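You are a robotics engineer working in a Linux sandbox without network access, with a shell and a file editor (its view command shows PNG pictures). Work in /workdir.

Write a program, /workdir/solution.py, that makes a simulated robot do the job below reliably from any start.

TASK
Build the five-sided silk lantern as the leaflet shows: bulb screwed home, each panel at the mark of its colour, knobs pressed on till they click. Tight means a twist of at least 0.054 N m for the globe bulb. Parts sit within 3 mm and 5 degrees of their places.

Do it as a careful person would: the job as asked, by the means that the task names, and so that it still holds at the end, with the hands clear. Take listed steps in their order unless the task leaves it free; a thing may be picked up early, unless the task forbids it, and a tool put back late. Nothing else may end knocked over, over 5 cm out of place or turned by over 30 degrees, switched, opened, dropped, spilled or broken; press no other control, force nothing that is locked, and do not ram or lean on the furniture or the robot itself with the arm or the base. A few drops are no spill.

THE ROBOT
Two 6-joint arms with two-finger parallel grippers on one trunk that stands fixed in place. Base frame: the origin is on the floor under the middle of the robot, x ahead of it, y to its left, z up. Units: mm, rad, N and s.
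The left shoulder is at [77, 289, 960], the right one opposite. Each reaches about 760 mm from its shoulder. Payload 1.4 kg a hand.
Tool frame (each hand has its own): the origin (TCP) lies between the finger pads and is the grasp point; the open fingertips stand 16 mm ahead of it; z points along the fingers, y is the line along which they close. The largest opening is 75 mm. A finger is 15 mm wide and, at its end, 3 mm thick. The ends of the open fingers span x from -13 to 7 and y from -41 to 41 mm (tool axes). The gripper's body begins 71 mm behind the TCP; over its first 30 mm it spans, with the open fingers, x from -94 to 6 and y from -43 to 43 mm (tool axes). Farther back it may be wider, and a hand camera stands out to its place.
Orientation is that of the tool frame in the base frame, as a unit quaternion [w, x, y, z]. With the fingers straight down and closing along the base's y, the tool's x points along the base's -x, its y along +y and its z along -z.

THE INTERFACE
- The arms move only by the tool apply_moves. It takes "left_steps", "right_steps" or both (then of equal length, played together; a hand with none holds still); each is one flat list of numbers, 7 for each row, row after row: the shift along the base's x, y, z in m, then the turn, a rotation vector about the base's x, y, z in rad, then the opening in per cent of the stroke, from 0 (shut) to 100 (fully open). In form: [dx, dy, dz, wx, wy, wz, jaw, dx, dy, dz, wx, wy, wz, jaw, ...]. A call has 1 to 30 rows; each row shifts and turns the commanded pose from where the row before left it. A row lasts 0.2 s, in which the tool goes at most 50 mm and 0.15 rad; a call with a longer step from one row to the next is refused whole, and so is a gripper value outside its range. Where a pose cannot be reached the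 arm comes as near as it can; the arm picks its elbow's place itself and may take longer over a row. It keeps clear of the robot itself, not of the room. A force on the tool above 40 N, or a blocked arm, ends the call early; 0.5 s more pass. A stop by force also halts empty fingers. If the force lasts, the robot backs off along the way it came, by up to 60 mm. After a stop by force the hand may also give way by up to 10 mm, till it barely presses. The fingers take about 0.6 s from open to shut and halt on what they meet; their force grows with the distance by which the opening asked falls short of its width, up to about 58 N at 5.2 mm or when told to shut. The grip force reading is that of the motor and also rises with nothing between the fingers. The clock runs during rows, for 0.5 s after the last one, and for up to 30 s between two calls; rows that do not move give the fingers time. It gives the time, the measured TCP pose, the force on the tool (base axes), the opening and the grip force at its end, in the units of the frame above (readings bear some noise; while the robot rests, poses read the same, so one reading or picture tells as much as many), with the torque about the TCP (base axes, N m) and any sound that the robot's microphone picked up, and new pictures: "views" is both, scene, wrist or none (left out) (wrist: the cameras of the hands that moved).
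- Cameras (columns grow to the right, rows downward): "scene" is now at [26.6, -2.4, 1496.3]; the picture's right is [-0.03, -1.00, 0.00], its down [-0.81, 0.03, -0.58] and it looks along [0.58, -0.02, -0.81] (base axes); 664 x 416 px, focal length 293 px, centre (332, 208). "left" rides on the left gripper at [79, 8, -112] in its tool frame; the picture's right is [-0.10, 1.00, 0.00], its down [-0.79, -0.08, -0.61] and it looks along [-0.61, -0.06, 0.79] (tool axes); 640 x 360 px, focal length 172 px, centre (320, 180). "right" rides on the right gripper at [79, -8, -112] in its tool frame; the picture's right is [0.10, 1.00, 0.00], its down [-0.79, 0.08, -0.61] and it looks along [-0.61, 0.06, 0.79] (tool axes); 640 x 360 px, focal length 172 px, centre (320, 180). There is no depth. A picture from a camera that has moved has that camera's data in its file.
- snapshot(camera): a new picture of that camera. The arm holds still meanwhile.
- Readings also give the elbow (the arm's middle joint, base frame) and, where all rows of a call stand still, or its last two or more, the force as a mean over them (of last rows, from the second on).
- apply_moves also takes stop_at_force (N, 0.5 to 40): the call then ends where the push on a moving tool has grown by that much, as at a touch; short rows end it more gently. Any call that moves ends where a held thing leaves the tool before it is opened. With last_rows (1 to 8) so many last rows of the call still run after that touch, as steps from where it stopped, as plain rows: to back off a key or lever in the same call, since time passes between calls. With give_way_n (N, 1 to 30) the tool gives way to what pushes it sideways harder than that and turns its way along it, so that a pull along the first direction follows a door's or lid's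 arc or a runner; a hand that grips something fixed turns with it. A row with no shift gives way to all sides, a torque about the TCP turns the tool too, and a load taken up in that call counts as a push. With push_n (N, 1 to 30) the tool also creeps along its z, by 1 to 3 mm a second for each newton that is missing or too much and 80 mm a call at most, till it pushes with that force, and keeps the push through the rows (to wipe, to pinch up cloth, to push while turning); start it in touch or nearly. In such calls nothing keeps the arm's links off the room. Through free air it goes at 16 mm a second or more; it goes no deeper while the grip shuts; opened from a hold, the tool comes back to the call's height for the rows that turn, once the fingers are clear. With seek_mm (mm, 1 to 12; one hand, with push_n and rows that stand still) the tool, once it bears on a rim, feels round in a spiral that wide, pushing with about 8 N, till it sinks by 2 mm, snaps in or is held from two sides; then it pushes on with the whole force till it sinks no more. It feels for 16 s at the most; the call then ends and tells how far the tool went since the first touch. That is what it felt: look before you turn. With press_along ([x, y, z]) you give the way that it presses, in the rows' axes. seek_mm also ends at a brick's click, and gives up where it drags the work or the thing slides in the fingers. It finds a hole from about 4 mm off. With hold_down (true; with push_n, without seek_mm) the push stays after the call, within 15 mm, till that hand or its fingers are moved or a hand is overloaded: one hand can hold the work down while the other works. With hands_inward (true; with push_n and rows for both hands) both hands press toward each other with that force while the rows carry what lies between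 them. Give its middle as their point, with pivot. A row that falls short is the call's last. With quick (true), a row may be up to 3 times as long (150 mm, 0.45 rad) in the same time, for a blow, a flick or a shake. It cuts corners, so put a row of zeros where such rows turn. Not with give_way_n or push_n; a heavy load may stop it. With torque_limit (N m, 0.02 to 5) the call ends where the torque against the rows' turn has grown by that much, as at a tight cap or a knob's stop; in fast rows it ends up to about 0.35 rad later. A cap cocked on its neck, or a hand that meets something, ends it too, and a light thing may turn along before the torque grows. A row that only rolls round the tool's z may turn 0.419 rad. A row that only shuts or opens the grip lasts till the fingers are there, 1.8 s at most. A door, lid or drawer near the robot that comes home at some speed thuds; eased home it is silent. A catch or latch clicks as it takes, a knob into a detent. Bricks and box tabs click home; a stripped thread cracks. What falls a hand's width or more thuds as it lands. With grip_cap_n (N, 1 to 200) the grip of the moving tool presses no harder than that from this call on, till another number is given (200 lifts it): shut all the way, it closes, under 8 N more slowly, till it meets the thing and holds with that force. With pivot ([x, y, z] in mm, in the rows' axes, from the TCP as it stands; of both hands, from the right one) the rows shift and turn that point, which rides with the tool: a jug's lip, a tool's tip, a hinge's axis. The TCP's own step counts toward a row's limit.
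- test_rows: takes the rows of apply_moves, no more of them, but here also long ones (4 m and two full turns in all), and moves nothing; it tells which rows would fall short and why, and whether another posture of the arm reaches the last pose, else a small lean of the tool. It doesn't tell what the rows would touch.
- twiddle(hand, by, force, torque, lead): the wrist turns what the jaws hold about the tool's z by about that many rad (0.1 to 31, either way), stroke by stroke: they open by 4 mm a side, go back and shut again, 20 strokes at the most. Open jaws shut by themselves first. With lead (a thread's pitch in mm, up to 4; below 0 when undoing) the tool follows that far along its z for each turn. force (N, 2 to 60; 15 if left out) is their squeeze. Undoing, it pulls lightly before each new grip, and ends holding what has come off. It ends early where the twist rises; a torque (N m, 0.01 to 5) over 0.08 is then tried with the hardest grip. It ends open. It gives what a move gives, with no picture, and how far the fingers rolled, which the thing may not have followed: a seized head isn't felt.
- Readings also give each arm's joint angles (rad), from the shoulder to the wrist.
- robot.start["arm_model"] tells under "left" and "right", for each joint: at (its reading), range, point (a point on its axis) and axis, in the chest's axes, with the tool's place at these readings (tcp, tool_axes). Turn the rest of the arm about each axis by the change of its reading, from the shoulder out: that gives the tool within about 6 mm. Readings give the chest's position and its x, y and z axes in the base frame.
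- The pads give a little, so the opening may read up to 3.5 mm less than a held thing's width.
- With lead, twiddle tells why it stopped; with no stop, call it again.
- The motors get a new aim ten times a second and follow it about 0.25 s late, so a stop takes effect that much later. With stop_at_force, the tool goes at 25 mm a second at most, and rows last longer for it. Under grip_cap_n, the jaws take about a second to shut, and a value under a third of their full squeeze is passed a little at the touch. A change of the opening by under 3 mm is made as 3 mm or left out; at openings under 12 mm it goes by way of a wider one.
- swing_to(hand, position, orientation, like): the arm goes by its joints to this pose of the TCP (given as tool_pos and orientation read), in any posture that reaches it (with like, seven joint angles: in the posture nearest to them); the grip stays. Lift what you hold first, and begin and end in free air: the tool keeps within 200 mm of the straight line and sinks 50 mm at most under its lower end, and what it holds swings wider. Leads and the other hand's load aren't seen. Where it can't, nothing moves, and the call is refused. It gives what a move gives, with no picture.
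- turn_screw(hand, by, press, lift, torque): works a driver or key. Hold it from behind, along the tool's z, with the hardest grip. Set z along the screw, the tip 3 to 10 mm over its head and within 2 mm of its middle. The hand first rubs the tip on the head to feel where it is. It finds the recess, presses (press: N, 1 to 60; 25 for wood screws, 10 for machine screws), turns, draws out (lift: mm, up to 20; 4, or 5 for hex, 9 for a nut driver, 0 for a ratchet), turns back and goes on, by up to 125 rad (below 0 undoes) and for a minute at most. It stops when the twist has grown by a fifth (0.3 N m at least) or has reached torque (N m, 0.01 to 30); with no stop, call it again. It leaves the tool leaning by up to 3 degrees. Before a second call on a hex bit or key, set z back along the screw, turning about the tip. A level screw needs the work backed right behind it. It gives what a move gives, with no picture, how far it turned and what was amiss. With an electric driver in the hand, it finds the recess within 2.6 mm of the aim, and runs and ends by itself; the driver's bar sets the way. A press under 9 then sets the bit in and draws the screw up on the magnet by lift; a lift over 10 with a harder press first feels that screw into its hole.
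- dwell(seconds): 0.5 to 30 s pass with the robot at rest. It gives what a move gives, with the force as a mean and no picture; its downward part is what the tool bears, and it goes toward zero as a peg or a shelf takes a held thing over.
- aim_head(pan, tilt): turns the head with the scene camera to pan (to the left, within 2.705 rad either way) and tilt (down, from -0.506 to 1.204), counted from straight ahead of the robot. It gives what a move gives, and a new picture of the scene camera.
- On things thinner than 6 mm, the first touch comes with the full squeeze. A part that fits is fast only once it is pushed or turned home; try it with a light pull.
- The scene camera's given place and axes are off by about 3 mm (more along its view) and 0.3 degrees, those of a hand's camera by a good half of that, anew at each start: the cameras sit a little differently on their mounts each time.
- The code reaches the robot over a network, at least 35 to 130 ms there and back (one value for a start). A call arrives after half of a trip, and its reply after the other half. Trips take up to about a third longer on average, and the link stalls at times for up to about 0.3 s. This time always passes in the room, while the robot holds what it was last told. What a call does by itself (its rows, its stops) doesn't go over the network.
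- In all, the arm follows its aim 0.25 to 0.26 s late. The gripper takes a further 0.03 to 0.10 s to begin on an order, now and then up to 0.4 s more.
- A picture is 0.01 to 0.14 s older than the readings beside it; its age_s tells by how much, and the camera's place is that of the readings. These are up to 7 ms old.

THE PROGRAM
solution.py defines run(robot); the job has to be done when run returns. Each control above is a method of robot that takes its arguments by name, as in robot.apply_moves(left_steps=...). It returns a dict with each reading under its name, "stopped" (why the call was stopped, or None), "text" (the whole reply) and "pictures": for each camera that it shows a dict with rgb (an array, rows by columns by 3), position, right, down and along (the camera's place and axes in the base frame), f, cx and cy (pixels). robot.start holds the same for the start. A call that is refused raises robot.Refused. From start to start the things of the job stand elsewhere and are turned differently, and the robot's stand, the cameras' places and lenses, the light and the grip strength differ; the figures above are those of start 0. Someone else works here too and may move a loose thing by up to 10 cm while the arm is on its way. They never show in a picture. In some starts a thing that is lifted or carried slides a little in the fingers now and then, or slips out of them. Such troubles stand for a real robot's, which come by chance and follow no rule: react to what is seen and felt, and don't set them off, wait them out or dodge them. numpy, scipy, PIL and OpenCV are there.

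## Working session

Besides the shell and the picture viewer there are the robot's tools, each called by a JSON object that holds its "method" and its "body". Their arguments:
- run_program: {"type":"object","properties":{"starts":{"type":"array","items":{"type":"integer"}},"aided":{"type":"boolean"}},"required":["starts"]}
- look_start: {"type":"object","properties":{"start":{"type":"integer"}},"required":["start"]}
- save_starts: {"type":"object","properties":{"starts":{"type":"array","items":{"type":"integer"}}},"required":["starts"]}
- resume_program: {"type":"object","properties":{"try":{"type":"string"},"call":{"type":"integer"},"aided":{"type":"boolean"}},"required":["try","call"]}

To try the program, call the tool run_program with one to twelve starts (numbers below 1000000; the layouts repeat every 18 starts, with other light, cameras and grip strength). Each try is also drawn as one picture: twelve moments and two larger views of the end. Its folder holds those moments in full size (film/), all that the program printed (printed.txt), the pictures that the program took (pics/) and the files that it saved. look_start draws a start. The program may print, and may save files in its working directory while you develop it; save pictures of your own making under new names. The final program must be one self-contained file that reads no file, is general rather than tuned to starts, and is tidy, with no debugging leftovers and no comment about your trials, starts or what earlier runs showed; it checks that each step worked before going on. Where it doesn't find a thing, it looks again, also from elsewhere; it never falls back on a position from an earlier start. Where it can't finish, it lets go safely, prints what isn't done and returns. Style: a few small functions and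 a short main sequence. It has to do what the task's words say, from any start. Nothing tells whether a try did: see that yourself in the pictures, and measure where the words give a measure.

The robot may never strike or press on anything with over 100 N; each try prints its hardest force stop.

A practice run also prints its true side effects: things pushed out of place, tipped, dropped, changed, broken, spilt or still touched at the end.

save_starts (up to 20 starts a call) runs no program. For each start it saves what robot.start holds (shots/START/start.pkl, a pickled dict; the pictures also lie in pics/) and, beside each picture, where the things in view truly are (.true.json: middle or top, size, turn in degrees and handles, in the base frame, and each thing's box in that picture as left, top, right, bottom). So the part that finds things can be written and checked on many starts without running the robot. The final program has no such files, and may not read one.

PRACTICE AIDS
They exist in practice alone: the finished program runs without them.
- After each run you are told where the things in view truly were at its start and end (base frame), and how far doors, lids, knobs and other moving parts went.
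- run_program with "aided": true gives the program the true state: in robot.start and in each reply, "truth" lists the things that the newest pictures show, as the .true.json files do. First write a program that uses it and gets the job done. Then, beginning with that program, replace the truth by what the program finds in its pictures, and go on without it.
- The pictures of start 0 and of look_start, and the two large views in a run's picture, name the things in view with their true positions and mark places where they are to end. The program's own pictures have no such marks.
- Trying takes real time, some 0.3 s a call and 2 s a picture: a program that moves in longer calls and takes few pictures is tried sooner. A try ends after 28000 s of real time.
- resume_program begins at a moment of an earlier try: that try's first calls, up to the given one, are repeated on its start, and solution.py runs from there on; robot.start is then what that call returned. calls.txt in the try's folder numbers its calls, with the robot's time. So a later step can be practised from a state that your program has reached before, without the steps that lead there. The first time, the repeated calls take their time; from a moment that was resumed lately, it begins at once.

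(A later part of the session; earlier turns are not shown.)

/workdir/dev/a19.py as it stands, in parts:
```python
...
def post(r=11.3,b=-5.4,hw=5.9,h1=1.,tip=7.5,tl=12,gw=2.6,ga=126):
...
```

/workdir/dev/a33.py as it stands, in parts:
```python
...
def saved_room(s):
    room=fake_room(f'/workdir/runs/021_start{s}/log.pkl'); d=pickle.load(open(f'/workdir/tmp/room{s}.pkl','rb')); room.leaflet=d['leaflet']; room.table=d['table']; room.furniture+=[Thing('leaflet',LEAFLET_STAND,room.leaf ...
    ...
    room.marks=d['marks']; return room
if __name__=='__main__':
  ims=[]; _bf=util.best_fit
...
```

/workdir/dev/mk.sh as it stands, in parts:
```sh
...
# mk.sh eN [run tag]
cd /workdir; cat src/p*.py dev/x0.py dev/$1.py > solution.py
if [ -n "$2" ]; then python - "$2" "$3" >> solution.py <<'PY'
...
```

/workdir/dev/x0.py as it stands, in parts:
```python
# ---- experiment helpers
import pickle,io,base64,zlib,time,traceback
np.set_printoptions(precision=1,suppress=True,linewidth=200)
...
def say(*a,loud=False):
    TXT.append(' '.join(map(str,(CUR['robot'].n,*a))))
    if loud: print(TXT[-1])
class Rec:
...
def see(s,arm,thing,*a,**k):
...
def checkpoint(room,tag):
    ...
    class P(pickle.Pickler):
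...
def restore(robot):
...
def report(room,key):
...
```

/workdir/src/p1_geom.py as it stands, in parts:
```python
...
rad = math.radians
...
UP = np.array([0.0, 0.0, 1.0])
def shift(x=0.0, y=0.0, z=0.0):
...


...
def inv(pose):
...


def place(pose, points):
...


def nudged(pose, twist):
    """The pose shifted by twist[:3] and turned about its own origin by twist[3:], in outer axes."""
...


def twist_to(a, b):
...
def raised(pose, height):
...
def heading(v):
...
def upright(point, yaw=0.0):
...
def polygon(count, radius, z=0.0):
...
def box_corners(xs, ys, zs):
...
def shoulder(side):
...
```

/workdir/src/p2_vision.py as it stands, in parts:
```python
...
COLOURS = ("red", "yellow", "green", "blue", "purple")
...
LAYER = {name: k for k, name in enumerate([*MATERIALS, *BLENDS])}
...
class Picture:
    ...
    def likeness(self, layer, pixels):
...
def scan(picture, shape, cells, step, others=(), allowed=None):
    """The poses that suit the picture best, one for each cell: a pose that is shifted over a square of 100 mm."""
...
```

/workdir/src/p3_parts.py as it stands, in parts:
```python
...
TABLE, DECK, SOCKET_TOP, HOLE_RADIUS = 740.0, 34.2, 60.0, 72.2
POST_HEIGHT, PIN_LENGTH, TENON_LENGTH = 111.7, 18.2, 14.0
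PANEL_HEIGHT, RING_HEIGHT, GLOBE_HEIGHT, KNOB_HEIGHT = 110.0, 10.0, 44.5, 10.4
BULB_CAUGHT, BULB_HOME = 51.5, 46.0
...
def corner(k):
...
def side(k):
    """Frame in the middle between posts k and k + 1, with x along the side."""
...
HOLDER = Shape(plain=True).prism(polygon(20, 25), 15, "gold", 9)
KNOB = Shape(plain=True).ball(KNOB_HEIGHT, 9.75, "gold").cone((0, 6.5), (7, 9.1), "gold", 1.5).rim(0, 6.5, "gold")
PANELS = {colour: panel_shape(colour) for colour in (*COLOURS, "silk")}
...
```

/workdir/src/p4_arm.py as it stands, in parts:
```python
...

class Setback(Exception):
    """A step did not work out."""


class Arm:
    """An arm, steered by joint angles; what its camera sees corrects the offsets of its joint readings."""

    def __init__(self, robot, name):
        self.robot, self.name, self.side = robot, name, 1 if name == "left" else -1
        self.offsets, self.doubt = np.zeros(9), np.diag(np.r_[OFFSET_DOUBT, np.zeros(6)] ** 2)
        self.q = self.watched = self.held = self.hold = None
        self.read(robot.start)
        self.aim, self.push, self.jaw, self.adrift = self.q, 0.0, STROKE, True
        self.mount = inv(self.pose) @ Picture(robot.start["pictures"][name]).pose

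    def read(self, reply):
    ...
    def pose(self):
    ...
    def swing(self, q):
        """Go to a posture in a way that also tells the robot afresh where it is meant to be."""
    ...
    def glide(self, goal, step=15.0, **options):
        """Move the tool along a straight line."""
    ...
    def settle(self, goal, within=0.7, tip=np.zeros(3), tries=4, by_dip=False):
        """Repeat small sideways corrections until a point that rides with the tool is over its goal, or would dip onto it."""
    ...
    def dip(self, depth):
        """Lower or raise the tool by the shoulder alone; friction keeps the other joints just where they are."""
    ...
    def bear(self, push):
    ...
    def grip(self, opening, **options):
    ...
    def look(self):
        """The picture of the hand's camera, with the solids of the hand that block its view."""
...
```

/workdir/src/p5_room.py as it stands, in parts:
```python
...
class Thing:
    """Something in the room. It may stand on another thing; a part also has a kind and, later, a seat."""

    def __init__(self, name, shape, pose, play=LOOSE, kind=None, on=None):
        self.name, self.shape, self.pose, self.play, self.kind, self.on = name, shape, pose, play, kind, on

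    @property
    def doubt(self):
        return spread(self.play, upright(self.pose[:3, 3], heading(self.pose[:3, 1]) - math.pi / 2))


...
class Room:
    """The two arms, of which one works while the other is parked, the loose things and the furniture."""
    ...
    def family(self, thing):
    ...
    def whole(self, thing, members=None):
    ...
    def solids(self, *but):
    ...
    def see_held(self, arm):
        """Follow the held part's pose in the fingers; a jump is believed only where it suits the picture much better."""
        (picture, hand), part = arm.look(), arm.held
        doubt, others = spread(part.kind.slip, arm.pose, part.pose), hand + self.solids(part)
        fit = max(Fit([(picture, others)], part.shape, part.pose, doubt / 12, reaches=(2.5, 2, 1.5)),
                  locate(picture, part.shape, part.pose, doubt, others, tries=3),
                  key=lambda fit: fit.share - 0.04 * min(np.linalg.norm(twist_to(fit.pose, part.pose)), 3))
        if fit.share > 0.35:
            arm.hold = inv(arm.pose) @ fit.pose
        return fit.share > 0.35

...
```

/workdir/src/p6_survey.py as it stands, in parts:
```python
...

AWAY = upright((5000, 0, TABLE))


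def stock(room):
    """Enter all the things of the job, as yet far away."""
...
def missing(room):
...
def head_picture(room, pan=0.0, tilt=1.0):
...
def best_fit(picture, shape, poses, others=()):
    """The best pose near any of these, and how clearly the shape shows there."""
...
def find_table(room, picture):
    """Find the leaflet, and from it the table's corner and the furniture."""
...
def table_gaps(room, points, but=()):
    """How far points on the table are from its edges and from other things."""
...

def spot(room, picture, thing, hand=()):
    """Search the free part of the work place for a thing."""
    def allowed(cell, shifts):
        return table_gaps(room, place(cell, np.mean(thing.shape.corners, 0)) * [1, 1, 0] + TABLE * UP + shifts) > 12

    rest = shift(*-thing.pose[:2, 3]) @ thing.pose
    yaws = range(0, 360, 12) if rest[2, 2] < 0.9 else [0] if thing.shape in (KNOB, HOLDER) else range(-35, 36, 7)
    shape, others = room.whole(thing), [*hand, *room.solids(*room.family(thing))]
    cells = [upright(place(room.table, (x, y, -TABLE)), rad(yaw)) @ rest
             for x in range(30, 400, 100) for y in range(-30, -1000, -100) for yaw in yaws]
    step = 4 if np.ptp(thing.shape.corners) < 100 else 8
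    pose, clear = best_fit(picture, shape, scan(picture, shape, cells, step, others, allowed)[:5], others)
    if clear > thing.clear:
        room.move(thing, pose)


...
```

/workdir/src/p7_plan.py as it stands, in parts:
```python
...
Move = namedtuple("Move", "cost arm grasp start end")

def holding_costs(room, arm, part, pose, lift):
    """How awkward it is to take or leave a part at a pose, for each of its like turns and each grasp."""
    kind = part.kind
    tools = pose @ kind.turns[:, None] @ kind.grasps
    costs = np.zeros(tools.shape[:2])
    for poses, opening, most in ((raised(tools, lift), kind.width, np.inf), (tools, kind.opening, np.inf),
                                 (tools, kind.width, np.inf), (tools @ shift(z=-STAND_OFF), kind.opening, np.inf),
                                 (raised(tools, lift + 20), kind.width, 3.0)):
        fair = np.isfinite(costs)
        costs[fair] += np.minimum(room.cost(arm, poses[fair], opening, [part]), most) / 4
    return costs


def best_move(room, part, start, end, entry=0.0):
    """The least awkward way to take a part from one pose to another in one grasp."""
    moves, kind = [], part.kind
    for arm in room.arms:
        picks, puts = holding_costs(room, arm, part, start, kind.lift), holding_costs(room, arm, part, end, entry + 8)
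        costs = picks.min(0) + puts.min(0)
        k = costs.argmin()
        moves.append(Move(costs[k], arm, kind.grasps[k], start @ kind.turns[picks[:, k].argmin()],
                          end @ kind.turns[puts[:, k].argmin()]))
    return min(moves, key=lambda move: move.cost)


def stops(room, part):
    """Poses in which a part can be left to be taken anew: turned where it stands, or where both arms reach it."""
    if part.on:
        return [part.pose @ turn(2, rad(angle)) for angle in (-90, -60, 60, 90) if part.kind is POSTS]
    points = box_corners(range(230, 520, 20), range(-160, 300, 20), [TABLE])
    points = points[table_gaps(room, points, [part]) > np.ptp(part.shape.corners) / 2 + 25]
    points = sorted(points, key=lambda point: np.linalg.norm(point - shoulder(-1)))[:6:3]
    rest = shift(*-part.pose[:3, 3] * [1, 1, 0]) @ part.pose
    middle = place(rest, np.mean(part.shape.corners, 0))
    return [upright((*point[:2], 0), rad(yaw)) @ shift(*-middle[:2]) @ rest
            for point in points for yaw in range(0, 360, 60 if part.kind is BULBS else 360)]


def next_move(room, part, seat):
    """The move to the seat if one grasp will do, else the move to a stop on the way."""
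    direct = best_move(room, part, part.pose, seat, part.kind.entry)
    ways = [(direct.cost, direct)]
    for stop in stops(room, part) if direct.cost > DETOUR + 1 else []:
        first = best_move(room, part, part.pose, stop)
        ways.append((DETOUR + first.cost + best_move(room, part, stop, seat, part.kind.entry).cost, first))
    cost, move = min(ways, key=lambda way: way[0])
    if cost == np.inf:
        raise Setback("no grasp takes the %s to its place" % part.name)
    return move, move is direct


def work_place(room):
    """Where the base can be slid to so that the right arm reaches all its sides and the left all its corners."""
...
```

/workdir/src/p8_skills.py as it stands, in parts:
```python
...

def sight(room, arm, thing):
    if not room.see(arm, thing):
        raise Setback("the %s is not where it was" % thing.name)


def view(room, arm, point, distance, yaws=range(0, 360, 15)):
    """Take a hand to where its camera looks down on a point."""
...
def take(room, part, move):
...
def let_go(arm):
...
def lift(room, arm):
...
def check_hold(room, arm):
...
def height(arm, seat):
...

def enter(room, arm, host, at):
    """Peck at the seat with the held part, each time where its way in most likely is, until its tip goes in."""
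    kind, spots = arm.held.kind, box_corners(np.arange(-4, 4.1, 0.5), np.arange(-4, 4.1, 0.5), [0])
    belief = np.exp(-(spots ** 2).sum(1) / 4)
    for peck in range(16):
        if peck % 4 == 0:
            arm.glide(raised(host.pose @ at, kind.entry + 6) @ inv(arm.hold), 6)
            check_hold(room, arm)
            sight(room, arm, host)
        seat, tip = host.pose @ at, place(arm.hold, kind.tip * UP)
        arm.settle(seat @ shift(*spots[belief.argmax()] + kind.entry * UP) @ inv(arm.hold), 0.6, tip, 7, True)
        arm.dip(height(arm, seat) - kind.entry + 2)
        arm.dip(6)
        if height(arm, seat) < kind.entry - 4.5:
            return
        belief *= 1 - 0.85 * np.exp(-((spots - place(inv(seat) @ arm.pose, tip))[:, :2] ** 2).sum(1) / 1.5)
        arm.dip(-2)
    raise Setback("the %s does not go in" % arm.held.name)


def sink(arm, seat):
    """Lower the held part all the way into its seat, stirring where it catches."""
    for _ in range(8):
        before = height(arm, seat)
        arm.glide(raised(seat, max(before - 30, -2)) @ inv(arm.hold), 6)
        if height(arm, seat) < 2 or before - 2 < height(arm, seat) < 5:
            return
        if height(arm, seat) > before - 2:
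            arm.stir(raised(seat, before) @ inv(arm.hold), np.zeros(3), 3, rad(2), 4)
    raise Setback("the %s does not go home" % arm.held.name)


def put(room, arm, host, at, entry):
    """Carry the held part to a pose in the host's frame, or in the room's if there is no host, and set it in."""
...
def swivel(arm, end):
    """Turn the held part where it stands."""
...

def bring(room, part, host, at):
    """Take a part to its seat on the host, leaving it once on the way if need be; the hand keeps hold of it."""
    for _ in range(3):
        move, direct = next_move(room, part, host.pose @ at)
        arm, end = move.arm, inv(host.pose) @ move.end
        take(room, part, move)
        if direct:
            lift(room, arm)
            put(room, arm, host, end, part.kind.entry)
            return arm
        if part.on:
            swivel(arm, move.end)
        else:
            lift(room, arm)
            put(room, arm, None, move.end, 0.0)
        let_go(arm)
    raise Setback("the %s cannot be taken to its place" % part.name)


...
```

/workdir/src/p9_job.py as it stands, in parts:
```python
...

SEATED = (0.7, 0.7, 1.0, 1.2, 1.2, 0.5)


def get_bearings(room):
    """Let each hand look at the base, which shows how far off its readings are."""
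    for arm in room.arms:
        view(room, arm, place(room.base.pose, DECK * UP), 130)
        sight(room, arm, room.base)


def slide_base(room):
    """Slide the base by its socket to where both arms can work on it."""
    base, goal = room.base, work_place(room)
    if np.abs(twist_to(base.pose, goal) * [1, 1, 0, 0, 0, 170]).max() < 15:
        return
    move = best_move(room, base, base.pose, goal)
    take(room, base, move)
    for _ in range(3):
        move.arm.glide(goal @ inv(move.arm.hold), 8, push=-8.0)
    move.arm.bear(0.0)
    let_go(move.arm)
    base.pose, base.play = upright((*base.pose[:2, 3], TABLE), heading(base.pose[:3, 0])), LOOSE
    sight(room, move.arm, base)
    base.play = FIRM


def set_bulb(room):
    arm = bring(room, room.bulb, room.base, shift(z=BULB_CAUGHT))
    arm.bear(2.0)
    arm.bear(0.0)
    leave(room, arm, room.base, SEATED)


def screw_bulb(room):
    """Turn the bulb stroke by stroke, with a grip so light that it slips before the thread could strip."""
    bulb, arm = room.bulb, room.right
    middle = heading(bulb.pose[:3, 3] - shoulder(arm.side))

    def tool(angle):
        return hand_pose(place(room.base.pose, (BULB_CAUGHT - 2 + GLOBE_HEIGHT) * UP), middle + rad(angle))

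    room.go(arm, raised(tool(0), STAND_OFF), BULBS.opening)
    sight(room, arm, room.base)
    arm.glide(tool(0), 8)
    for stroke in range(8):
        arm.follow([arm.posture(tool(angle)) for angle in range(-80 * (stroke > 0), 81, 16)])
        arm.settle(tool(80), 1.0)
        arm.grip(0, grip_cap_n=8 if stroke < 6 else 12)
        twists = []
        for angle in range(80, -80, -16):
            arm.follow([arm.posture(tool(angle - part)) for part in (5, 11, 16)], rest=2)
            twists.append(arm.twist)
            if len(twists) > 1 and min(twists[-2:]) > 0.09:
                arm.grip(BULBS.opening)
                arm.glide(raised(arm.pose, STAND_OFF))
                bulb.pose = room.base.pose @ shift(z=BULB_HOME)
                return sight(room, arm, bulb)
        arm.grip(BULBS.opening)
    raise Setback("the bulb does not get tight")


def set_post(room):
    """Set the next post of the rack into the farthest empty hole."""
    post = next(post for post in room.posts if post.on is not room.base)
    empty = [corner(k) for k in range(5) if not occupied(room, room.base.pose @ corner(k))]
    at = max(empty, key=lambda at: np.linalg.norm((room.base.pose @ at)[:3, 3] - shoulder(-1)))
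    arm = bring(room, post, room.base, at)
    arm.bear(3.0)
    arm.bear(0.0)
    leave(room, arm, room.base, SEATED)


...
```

```bash
cd /workdir && python - <<'E'
p='src/p5_room.py'; s=open(p).read()
s=s.replace('''    """Something in the room. It may stand on another thing; a part also has a kind and, later, a seat."""''','''    """Something in the room. It may stand on another thing; a part also has a kind, and is seated once built in."""''')
s=s.replace('''self.kind, self.on = name, shape, pose, play, kind, on
''','''self.kind, self.on = name, shape, pose, play, kind, on
        self.seated, self.clarity, self.blanks = False, 0.0, []
''')
s=s.replace("""            arm.hold = inv(arm.pose) @ fit.pose
        return fit.share > 0.35""","""            arm.hold, arm.hold_doubt = inv(arm.pose) @ fit.pose, fit.covariance
        return fit.share > 0.35""")
s=s.replace('''class Setback(Exception):
    """A step did not work out."""''','')
open(p,'w').write(s)
p='src/p4_arm.py'; s=open(p).read()
s=s.replace('''class Setback(Exception):
    """A step did not work out."""
''','''class Setback(Exception):
    """A step did not work out; if that is because a thing was not found at its place, this names it."""

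    def __init__(self, text, astray=None):
        super().__init__(text)
        self.astray = astray
''')
s=s.replace("self.hold = None","self.hold = self.hold_doubt = None")
open(p,'w').write(s)

p='src/p6_survey.py'; s=open(p).read()
a=s.index('def spot(')
s=s[:a]+'''def spot(room, thing, picture, hand=()):
    """Search the free part of the work place for a thing, but for places where a hand has looked in vain."""
    def allowed(cell, shifts):
        points = place(cell, np.mean(thing.shape.corners, 0)) * [1, 1, 0] + TABLE * UP + shifts
        fresh = [np.linalg.norm(points - blank, axis=1) > 15 for blank in thing.blanks]
        return np.all([table_gaps(room, points, room.family(thing)) > 12, *fresh], 0)

    rest = shift(*-thing.pose[:2, 3]) @ thing.pose
    yaws = range(0, 360, 12) if rest[2, 2] < 0.9 else [0] if thing.shape in (KNOB, HOLDER) else range(-35, 36, 7)
    shape, others = room.whole(thing), [*hand, *room.solids(*room.family(thing))]
    cells = [upright(place(room.table, (x, y, -TABLE)), rad(yaw)) @ rest
             for x in range(30, 400, 100) for y in range(-30, -1000, -100) for yaw in yaws]
    step = 4 if np.ptp(thing.shape.corners) < 100 else 8
    pose, thing.clarity = best_fit(picture, shape, scan(picture, shape, cells, step, others, allowed)[:5], others)
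    if thing.clarity > CLEAR[thing.name]:
        room.move(thing, pose)
    return thing.clarity > CLEAR[thing.name]


def colour_votes(picture, patches):
    """How much each patch of points looks like each of the five colours."""
    pixels = picture.pixels(np.array(patches))
    return np.array([picture.likeness(LAYER[colour], pixels).mean(1) for colour in COLOURS]).T


def matched(votes):
    return [COLOURS[k] for k in linear_sum_assignment(np.sqrt(votes), maximize=True)[1]]


def survey(room):
    picture = head_picture(room)
    find_table(room, picture)
    stock(room)
    for thing in missing(room):
        spot(room, thing, picture)


'''
s=s.replace('''AWAY = upright((5000, 0, TABLE))
''','''AWAY = upright((5000, 0, TABLE))
CLEAR = {"base": 0.25, "ring": 0.35, "panel rack": 0.05, "post rack": 0.12, "bulb": 0.25, "holder": 0.12, "knob": 0.5}
''')
open(p,'w').write(s)

p='src/p8_skills.py'; s=open(p).read()
s=s.replace('''raise Setback("the %s is not where it was" % thing.name)''','''raise Setback("the %s is not where it was" % thing.name, thing)''')
a=s.index('def enter('); b=s.index('def sink(')
s=s[:a]+'''def feel_tip(arm, seat):
    """The held part's tip rests on its seat's rim: correct the part's pose in the way that the picture left open."""
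    part = arm.pose @ arm.hold
    rates = np.r_[UP, np.cross(part[:3, 2] * arm.held.kind.tip, UP)]
    leaning = arm.hold_doubt @ rates
    gap = np.clip(arm.held.kind.entry - height(arm, seat), -3, 3)
    arm.hold = inv(arm.pose) @ nudged(part, 0.8 * gap * leaning / (rates @ leaning))


def enter(room, arm, host, at):
    """Peck at the seat with the held part, each time where its way in most likely is, until its tip goes in."""
    kind, spots = arm.held.kind, box_corners(np.arange(-5, 5.1, 0.5), np.arange(-5, 5.1, 0.5), [0])
    across = (inv(host.pose @ at) @ arm.pose)[:3, 1]
    belief = np.exp(-((spots ** 2).sum(1) + (spots @ across) ** 2) / 7)
    for peck in range(16):
        if peck % 4 == 0:
            arm.glide(raised(host.pose @ at, kind.entry + 6) @ inv(arm.hold), 6)
            check_hold(room, arm)
            sight(room, arm, host)
        seat, tip = host.pose @ at, place(arm.hold, kind.tip * UP)
        arm.settle(seat @ shift(*spots[belief.argmax()] + kind.entry * UP) @ inv(arm.hold), 0.6, tip, 7, True)
        arm.dip(height(arm, seat) - kind.entry + 2)
        arm.dip(6)
        if height(arm, seat) < kind.entry - 4.5:
            return
        feel_tip(arm, seat)
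        landing = place(inv(seat) @ arm.pose @ arm.hold, kind.tip * UP)
        belief *= 1 - 0.85 * np.exp(-((spots - landing)[:, :2] ** 2).sum(1) / 1.5)
        arm.dip(-2)
    raise Setback("the %s does not go in" % arm.held.name)


'''+s[b:]
a=s.index('def bring(')
s=s[:a]+'''def bring(room, part, host, seats):
    """Take a part to the handiest of these seats on the host, leaving it on the way if need be; the hand keeps hold of it."""
    for _ in range(3):
        move, direct = next_move(room, part, host.pose @ seats)
        arm, at = move.arm, inv(host.pose) @ move.end
        if not arm.held:
            take(room, part, move)
        if direct:
            lift(room, arm)
            put(room, arm, host, at, part.kind.entry)
            return arm, at
        if part.on:
            swivel(arm, move.end)
        else:
            lift(room, arm)
            put(room, arm, None, move.end, 0.0)
        let_go(arm)
    raise Setback("the %s cannot be taken to its place" % part.name)


def nestle(arm):
    arm.bear(3.0)
    arm.bear(0.0)


def press(arm):
    """Press the held knob down harder and harder until it clicks."""
    for push in range(8, 37, 4):
        arm.bear(push)
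        if "click" in arm.reply["text"]:
            return arm.bear(0.0)
    arm.bear(0.0)
    raise Setback("the knob does not click")


def build_in(room, part, host, seats, finish=nestle):
    """Set a part into one of the seats, let go of it, and see that it stays there."""
    arm, at = bring(room, part, host, np.array(seats))
    finish(arm)
    let_go(arm)
    part.on, part.play = host, SEATED
    sight(room, arm, room.base)
    part.pose = host.pose @ at
    sight(room, arm, part)
    if np.linalg.norm(twist_to(host.pose @ at, part.pose).reshape(2, 3) / [[3.0], [rad(5)]], axis=1).max() > 1:
        raise Setback("the %s is not home" % part.name)
    part.pose, part.seated = host.pose @ at, True


'''
s=s.replace('''def sight(''','''SEATED = (0.7, 0.7, 1.0, 1.2, 1.2, 0.5)


def sight(''',1)
open(p,'w').write(s)

p='src/p7_plan.py'; s=open(p).read()
a=s.index('def best_move('); b=s.index('def stops(')
s=s[:a]+'''def best_move(room, part, start, ends, entry=0.0):
    """The least awkward way to take a part from its pose to one of the ends in one grasp, or in the one it is held in."""
    moves, kind, holders = [], part.kind, [arm for arm in room.arms if arm.held is part]
    ends = (np.reshape(ends, (-1, 1, 4, 4)) @ kind.turns).reshape(-1, 4, 4)
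    for arm in holders or room.arms:
        grasps = inv(arm.hold)[None] if holders else kind.grasps
        picks = np.zeros((1, 1)) if holders else holding_costs(room, arm, part, start @ kind.turns, grasps, kind.lift)
        puts = holding_costs(room, arm, part, ends, grasps, entry + 8)
        costs = picks.min(0) + puts.min(0)
        k = costs.argmin()
        moves.append(Move(costs[k], arm, grasps[k], start @ kind.turns[picks[:, k].argmin()], ends[puts[:, k].argmin()]))
    return min(moves, key=lambda move: move.cost)


'''+s[b:]
s=s.replace('''def holding_costs(room, arm, part, pose, lift):
    """How awkward it is to take or leave a part at a pose, for each of its like turns and each grasp."""
    kind = part.kind
    tools = pose @ kind.turns[:, None] @ kind.grasps
''','''def holding_costs(room, arm, part, poses, grasps, lift):
    """How awkward it is to take or leave a part, for each of its poses and each grasp."""
    kind, tools = part.kind, poses[:, None] @ grasps
''')
s=s.replace('''def next_move(room, part, seat):
    """The move to the seat if one grasp will do, else the move to a stop on the way."""
    direct = best_move(room, part, part.pose, seat, part.kind.entry)''','''def next_move(room, part, seats):
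    """The move to a seat if one grasp will do, else the move to a stop on the way."""
    direct = best_move(room, part, part.pose, seats, part.kind.entry)''').replace("best_move(room, part, stop, seat, part.kind.entry)","best_move(room, part, stop, seats, part.kind.entry)")
open(p,'w').write(s)

p='src/p9_job.py'; s=open(p).read()
s=s.replace('''SEATED = (0.7, 0.7, 1.0, 1.2, 1.2, 0.5)


''','')
a=s.index('def get_bearings('); b=s.index('def slide_base(')
s=s[:a]+'''def get_bearings(room):
    """Let each hand look at the base, which shows how far off its readings are, and read the colours of the marks."""
    votes, patch = 0, box_corners(range(-12, 13, 4), (-14, -12, -10), [0])
    for arm in room.arms:
        view(room, arm, place(room.base.pose, DECK * UP), 130)
        sight(room, arm, room.base)
        votes += colour_votes(arm.look()[0], [place(room.base.pose @ side(k), patch) for k in range(5)])
    room.marks = matched(votes)


'''+s[b:]
a=s.index('def set_bulb('); b=s.index('def screw_bulb(')
s=s[:a]+'''def set_bulb(room):
    build_in(room, room.bulb, room.base, [shift(z=BULB_CAUGHT)])


'''+s[b:]
a=s.index('def set_post(')
s=s[:a]+'''def vacant(room, host, seats):
    taken = [thing.pose[:3, 3] for thing in room.things if thing.seated]
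    return [at for at in seats if np.linalg.norm(taken - (host.pose @ at)[:3, 3], axis=1).min() > 6]


def set_post(room):
    """Set the next post of the rack into the farthest empty hole."""
    holes = vacant(room, room.base, [corner(k) for k in range(5)])
    farthest = max(holes, key=lambda at: np.linalg.norm((room.base.pose @ at)[:3, 3] - shoulder(-1)))
    build_in(room, next(post for post in room.posts if not post.seated), room.base, [farthest])


def read_colours(room):
    rack, arm = room.panels[0].on, room.right
    yaw = round(math.degrees(heading(rack.pose[:3, 0])))
    view(room, arm, place(rack.pose, (0, 0, 110)), 70, range(yaw - 40, yaw + 41, 10))
    sight(room, arm, rack)
    for panel in room.panels:
        room.see(arm, panel)
    patch = box_corners(range(-32, 33, 4), [0], (100, 104, 108))
    votes = colour_votes(arm.look()[0], [place(panel.pose, patch) for panel in room.panels])
    for panel, colour in zip(room.panels, matched(votes)):
        panel.name, panel.shape = colour + " panel", PANELS[colour]


def set_panel(room):
    panel = next(panel for panel in room.panels if not panel.seated)
    build_in(room, panel, room.base, [side(room.marks.index(panel.name.split()[0]))])


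def set_ring(room):
    build_in(room, room.ring, room.base, [shift(z=DECK + POST_HEIGHT)])


def set_knob(room):
    """Press the knob that has most room round it on the pin that suits it best."""
    def space(knob):
        return (knob in [arm.held for arm in room.arms], knob not in missing(room),
                table_gaps(room, knob.pose[None, :3, 3], [knob])[0])

    knob = max((knob for knob in room.knobs if not knob.seated), key=space)
    if knob in missing(room):
        search(room, knob)
    pins = vacant(room, room.ring, [shift(*point) for point in polygon(5, HOLE_RADIUS, RING_HEIGHT)])
    build_in(room, knob, room.ring, pins, press)


# ---------------------------------------------------------------- setbacks, and the main sequence

def search(room, thing):
    """Look for a thing with the head, and then with the hands from several places over the table."""
    if spot(room, thing, head_picture(room)):
        return
    for x, y in ((230, 180), (230, 0), (380, 250), (230, -180), (380, -100), (330, -380)):
        arm = room.left if y >= 0 else room.right
        view(room, arm, (x, y, TABLE), 170)
        if spot(room, thing, *arm.look()):
            return
    raise Setback("the %s is nowhere to be seen" % thing.name)


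def back_off(room):
    """Take the hands out of what they were at, and note what they have lost."""
    for arm in room.arms:
        if arm.adrift:
            arm.swing(arm.q)
        if arm.held and abs(arm.opening - arm.held.kind.width) > 3:
            arm.held.on, arm.held.pose, arm.held = None, AWAY @ arm.held.kind.rest, None
        if arm.name not in room.parked:
            arm.grip(arm.jaw if arm.held else max(arm.jaw, arm.opening + 12))
            arm.glide(raised(arm.pose, 20) if arm.held else arm.pose @ shift(z=-20))


def persist(room, step):
    """Do a step, and after a setback find anew what was astray and try again."""
    for tries_left in range(3, -1, -1):
        try:
            return step(room)
        except Setback as setback:
            if not tries_left:
                raise
            print("Trying again, as", setback)
            back_off(room)
            thing = setback.astray
            if thing and thing.on is None:
                search(room, thing)


STEPS = [get_bearings, slide_base, set_bulb, screw_bulb, *[set_post] * 5, read_colours, *[set_panel] * 5, set_ring, *[set_knob] * 5]
'''
s=s.replace("arm.held.pose, arm.held = None, AWAY @ arm.held.kind.rest, None","arm.held.pose, arm.held = None, AWAY, None")
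open(p,'w').write(s)
p='dev/x0.py'; s=open(p).read()
s=s.replace("CUR['robot'].n,*a))))","CUR['robot'].n,*a))))")
s+='''
_bo=back_off
def back_off(room):
    e=sys.exc_info()[1]; say('SETBACK',e,[f.name for f in traceback.extract_tb(e.__traceback__) if f.name not in('g','run','persist')]); _bo(room)
'''
s=s.replace("import pickle,io","import sys,pickle,io")
open(p,'w').write(s)
E
cat > dev/e17.py <<'E'
@guard
def run(robot):
    if 'STATE' in globals(): room=restore(robot)
    else: room=Room(robot); survey(room); room.done=0; say([(t.name,round(t.clarity,2)) for t in room.things if t.on is None]); checkpoint(room,'survey')
    for k in range(room.done,len(STEPS)):
        f=STEPS[k]; persist(room,f); room.done=k+1; report(room,f.__name__.split('_')[1]); checkpoint(room,'s%d'%k)
        if f in (get_bearings,read_colours): say(room.marks,[p.name for p in room.panels])
    say('ALL DONE',loud=True)
E
cat > dev/a41.py <<'E'
from a33 import *
def desc(m):
    l=lambda P: '%d'%round(math.degrees(math.acos(np.clip(-(P@m.grasp)[2,2],-1,1))))
    return '%s%.1f(%s>%s)'%(m.arm.name[0],m.cost,l(m.start),l(m.end))
def sim(room,part,host,ats):
    out=''
    for _ in range(3):
        try: m,d=next_move(room,part,host.pose@np.array(ats))
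        except Setback: out+='FAIL'; part.pose=host.pose@ats[0]; break
        out+=desc(m); part.pose=m.end
        if d: break
        out+='+'
    part.on=host; part.seated=True; return out
if __name__=='__main__':
 for s in map(int,sys.argv[1:]):
    t=time.time(); room=saved_room(s); B=room.base; goal=work_place(room); m=best_move(room,B,B.pose,goal); tw=twist_to(B.pose,goal)
    o=['%d base %s moved %d/%d rR %d rL %d %s'%(s,goal[:2,3].round(),np.linalg.norm(tw[:3]),math.degrees(tw[5]),np.linalg.norm(goal[:2,3]-[60,-300]),np.linalg.norm(goal[:2,3]-[60,300]),desc(m))]; B.pose=goal
    o.append('bulb '+sim(room,room.bulb,B,[shift(z=BULB_CAUGHT)]))
    far=lambda ats,host,sd: sorted(ats,key=lambda at:-np.linalg.norm((host.pose@at)[:3,3]-shoulder(sd)))
    o.append('\n   posts '+' '.join(sim(room,p,B,[at]) for p,at in zip(room.posts,far([corner(k) for k in range(5)],B,-1))))
    o.append('\n   pan '+' '.join(sim(room,p,B,[side(room.marks.index(p.name.split()[0]))]) for p in room.panels))
    o.append('ring '+sim(room,room.ring,B,[shift(z=DECK+POST_HEIGHT)])); o.append('\n   knobs')
    for _ in range(5):
        k=max((k for k in room.knobs if not k.seated),key=lambda k:table_gaps(room,k.pose[None,:3,3],[k])[0])
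        o.append(sim(room,k,room.ring,vacant(room,room.ring,[shift(*p) for p in polygon(5,HOLE_RADIUS,10)])))
    print(*o,'%ds'%(time.time()-t),flush=True)
E
cd dev; OMP_NUM_THREADS=1 python a41.py 1; cd ..; dev/mk.sh e17
```

```text
1 base [ 352. -116.] moved 34/-6 rR 345 rL 508 r0.0(0>0) bulb l0.7(24>50) 
   posts r0.3(0>0) r0.2(0>0) r0.2(10>10) r0.2(0>0) r0.1(0>0) 
   pan r0.5(20>20) r0.6(10>10) r0.7(30>30) r0.4(10>10) r0.3(10>10) ring r0.1(0>0) 
   knobs r0.5(0>0) l0.7(10>10) r0.5(0>0) r0.9(20>20) r1.2(10>10) 3s
```

```bash
cd /workdir; ls; ls src dev runs | head -150; wc -l src/*.py
```

```text
dev
pics
runs
shots
solution.py
src
start0
tmp
dev:
a1.py
a10.py
a11.py
a12.py
a13.py
a14.py
a15.py
a16.py
a17.py
a18.py
a19.py
a2.py
a20.py
a21.py
a22.py
a23.py
a24.py
a25.py
a26.py
a27.py
a28.py
a29.py
a3.py
a30.py
a31.py
a32.py
a33.py
a34.py
a35.py
a36.py
a37.py
a38.py
a39.py
a4.py
a40.py
a41.py
a42.py
a43.py
a44.py
a45.py
a46.py
a47.py
a48.py
a5.py
a6.py
a7.py
a8.py
a9.py
e1.py
e10.py
e11.py
e12.py
e13.py
e14.py
e15.py
e16.py
e17.py
e18.py
e2.py
e3.py
e4.py
e5.py
e6.py
e7.py
e8.py
e9.py
k2.py
kin.py
lib0.py
mk.sh
mont.py
ov.py
pics.py
t1.txt
util.py
vis0.py
x0.py

runs:
002_start1
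003_start1
004_start1
005_start1
006_start1
007_start1
008_start1
009_start1
010_start1
011_start1
012_start1
013_start1
014_start1
015_start1
016_start1
017_start1
018_start1
019_start1
020_start1
021_start0
021_start1
021_start10
021_start11
021_start12
021_start13
021_start14
021_start15
021_start16
021_start17
021_start2
021_start3
021_start4
021_start5
021_start6
021_start7
021_start8
021_start9
023_start1
024_start1
025_start1
026_start1
027_start1
028_start1
029_start1
030_start1

src:
p1_geom.py
p2_vision.py
p3_parts.py
p4_arm.py
p5_room.py
p6_survey.py
p7_plan.py
p8_skills.py
p9_job.py
  165 src/p1_geom.py
  305 src/p2_vision.py
  115 src/p3_parts.py
  165 src/p4_arm.py
  156 src/p5_room.py
   92 src/p6_survey.py
   74 src/p7_plan.py
  175 src/p8_skills.py
  149 src/p9_job.py
 1396 total
```

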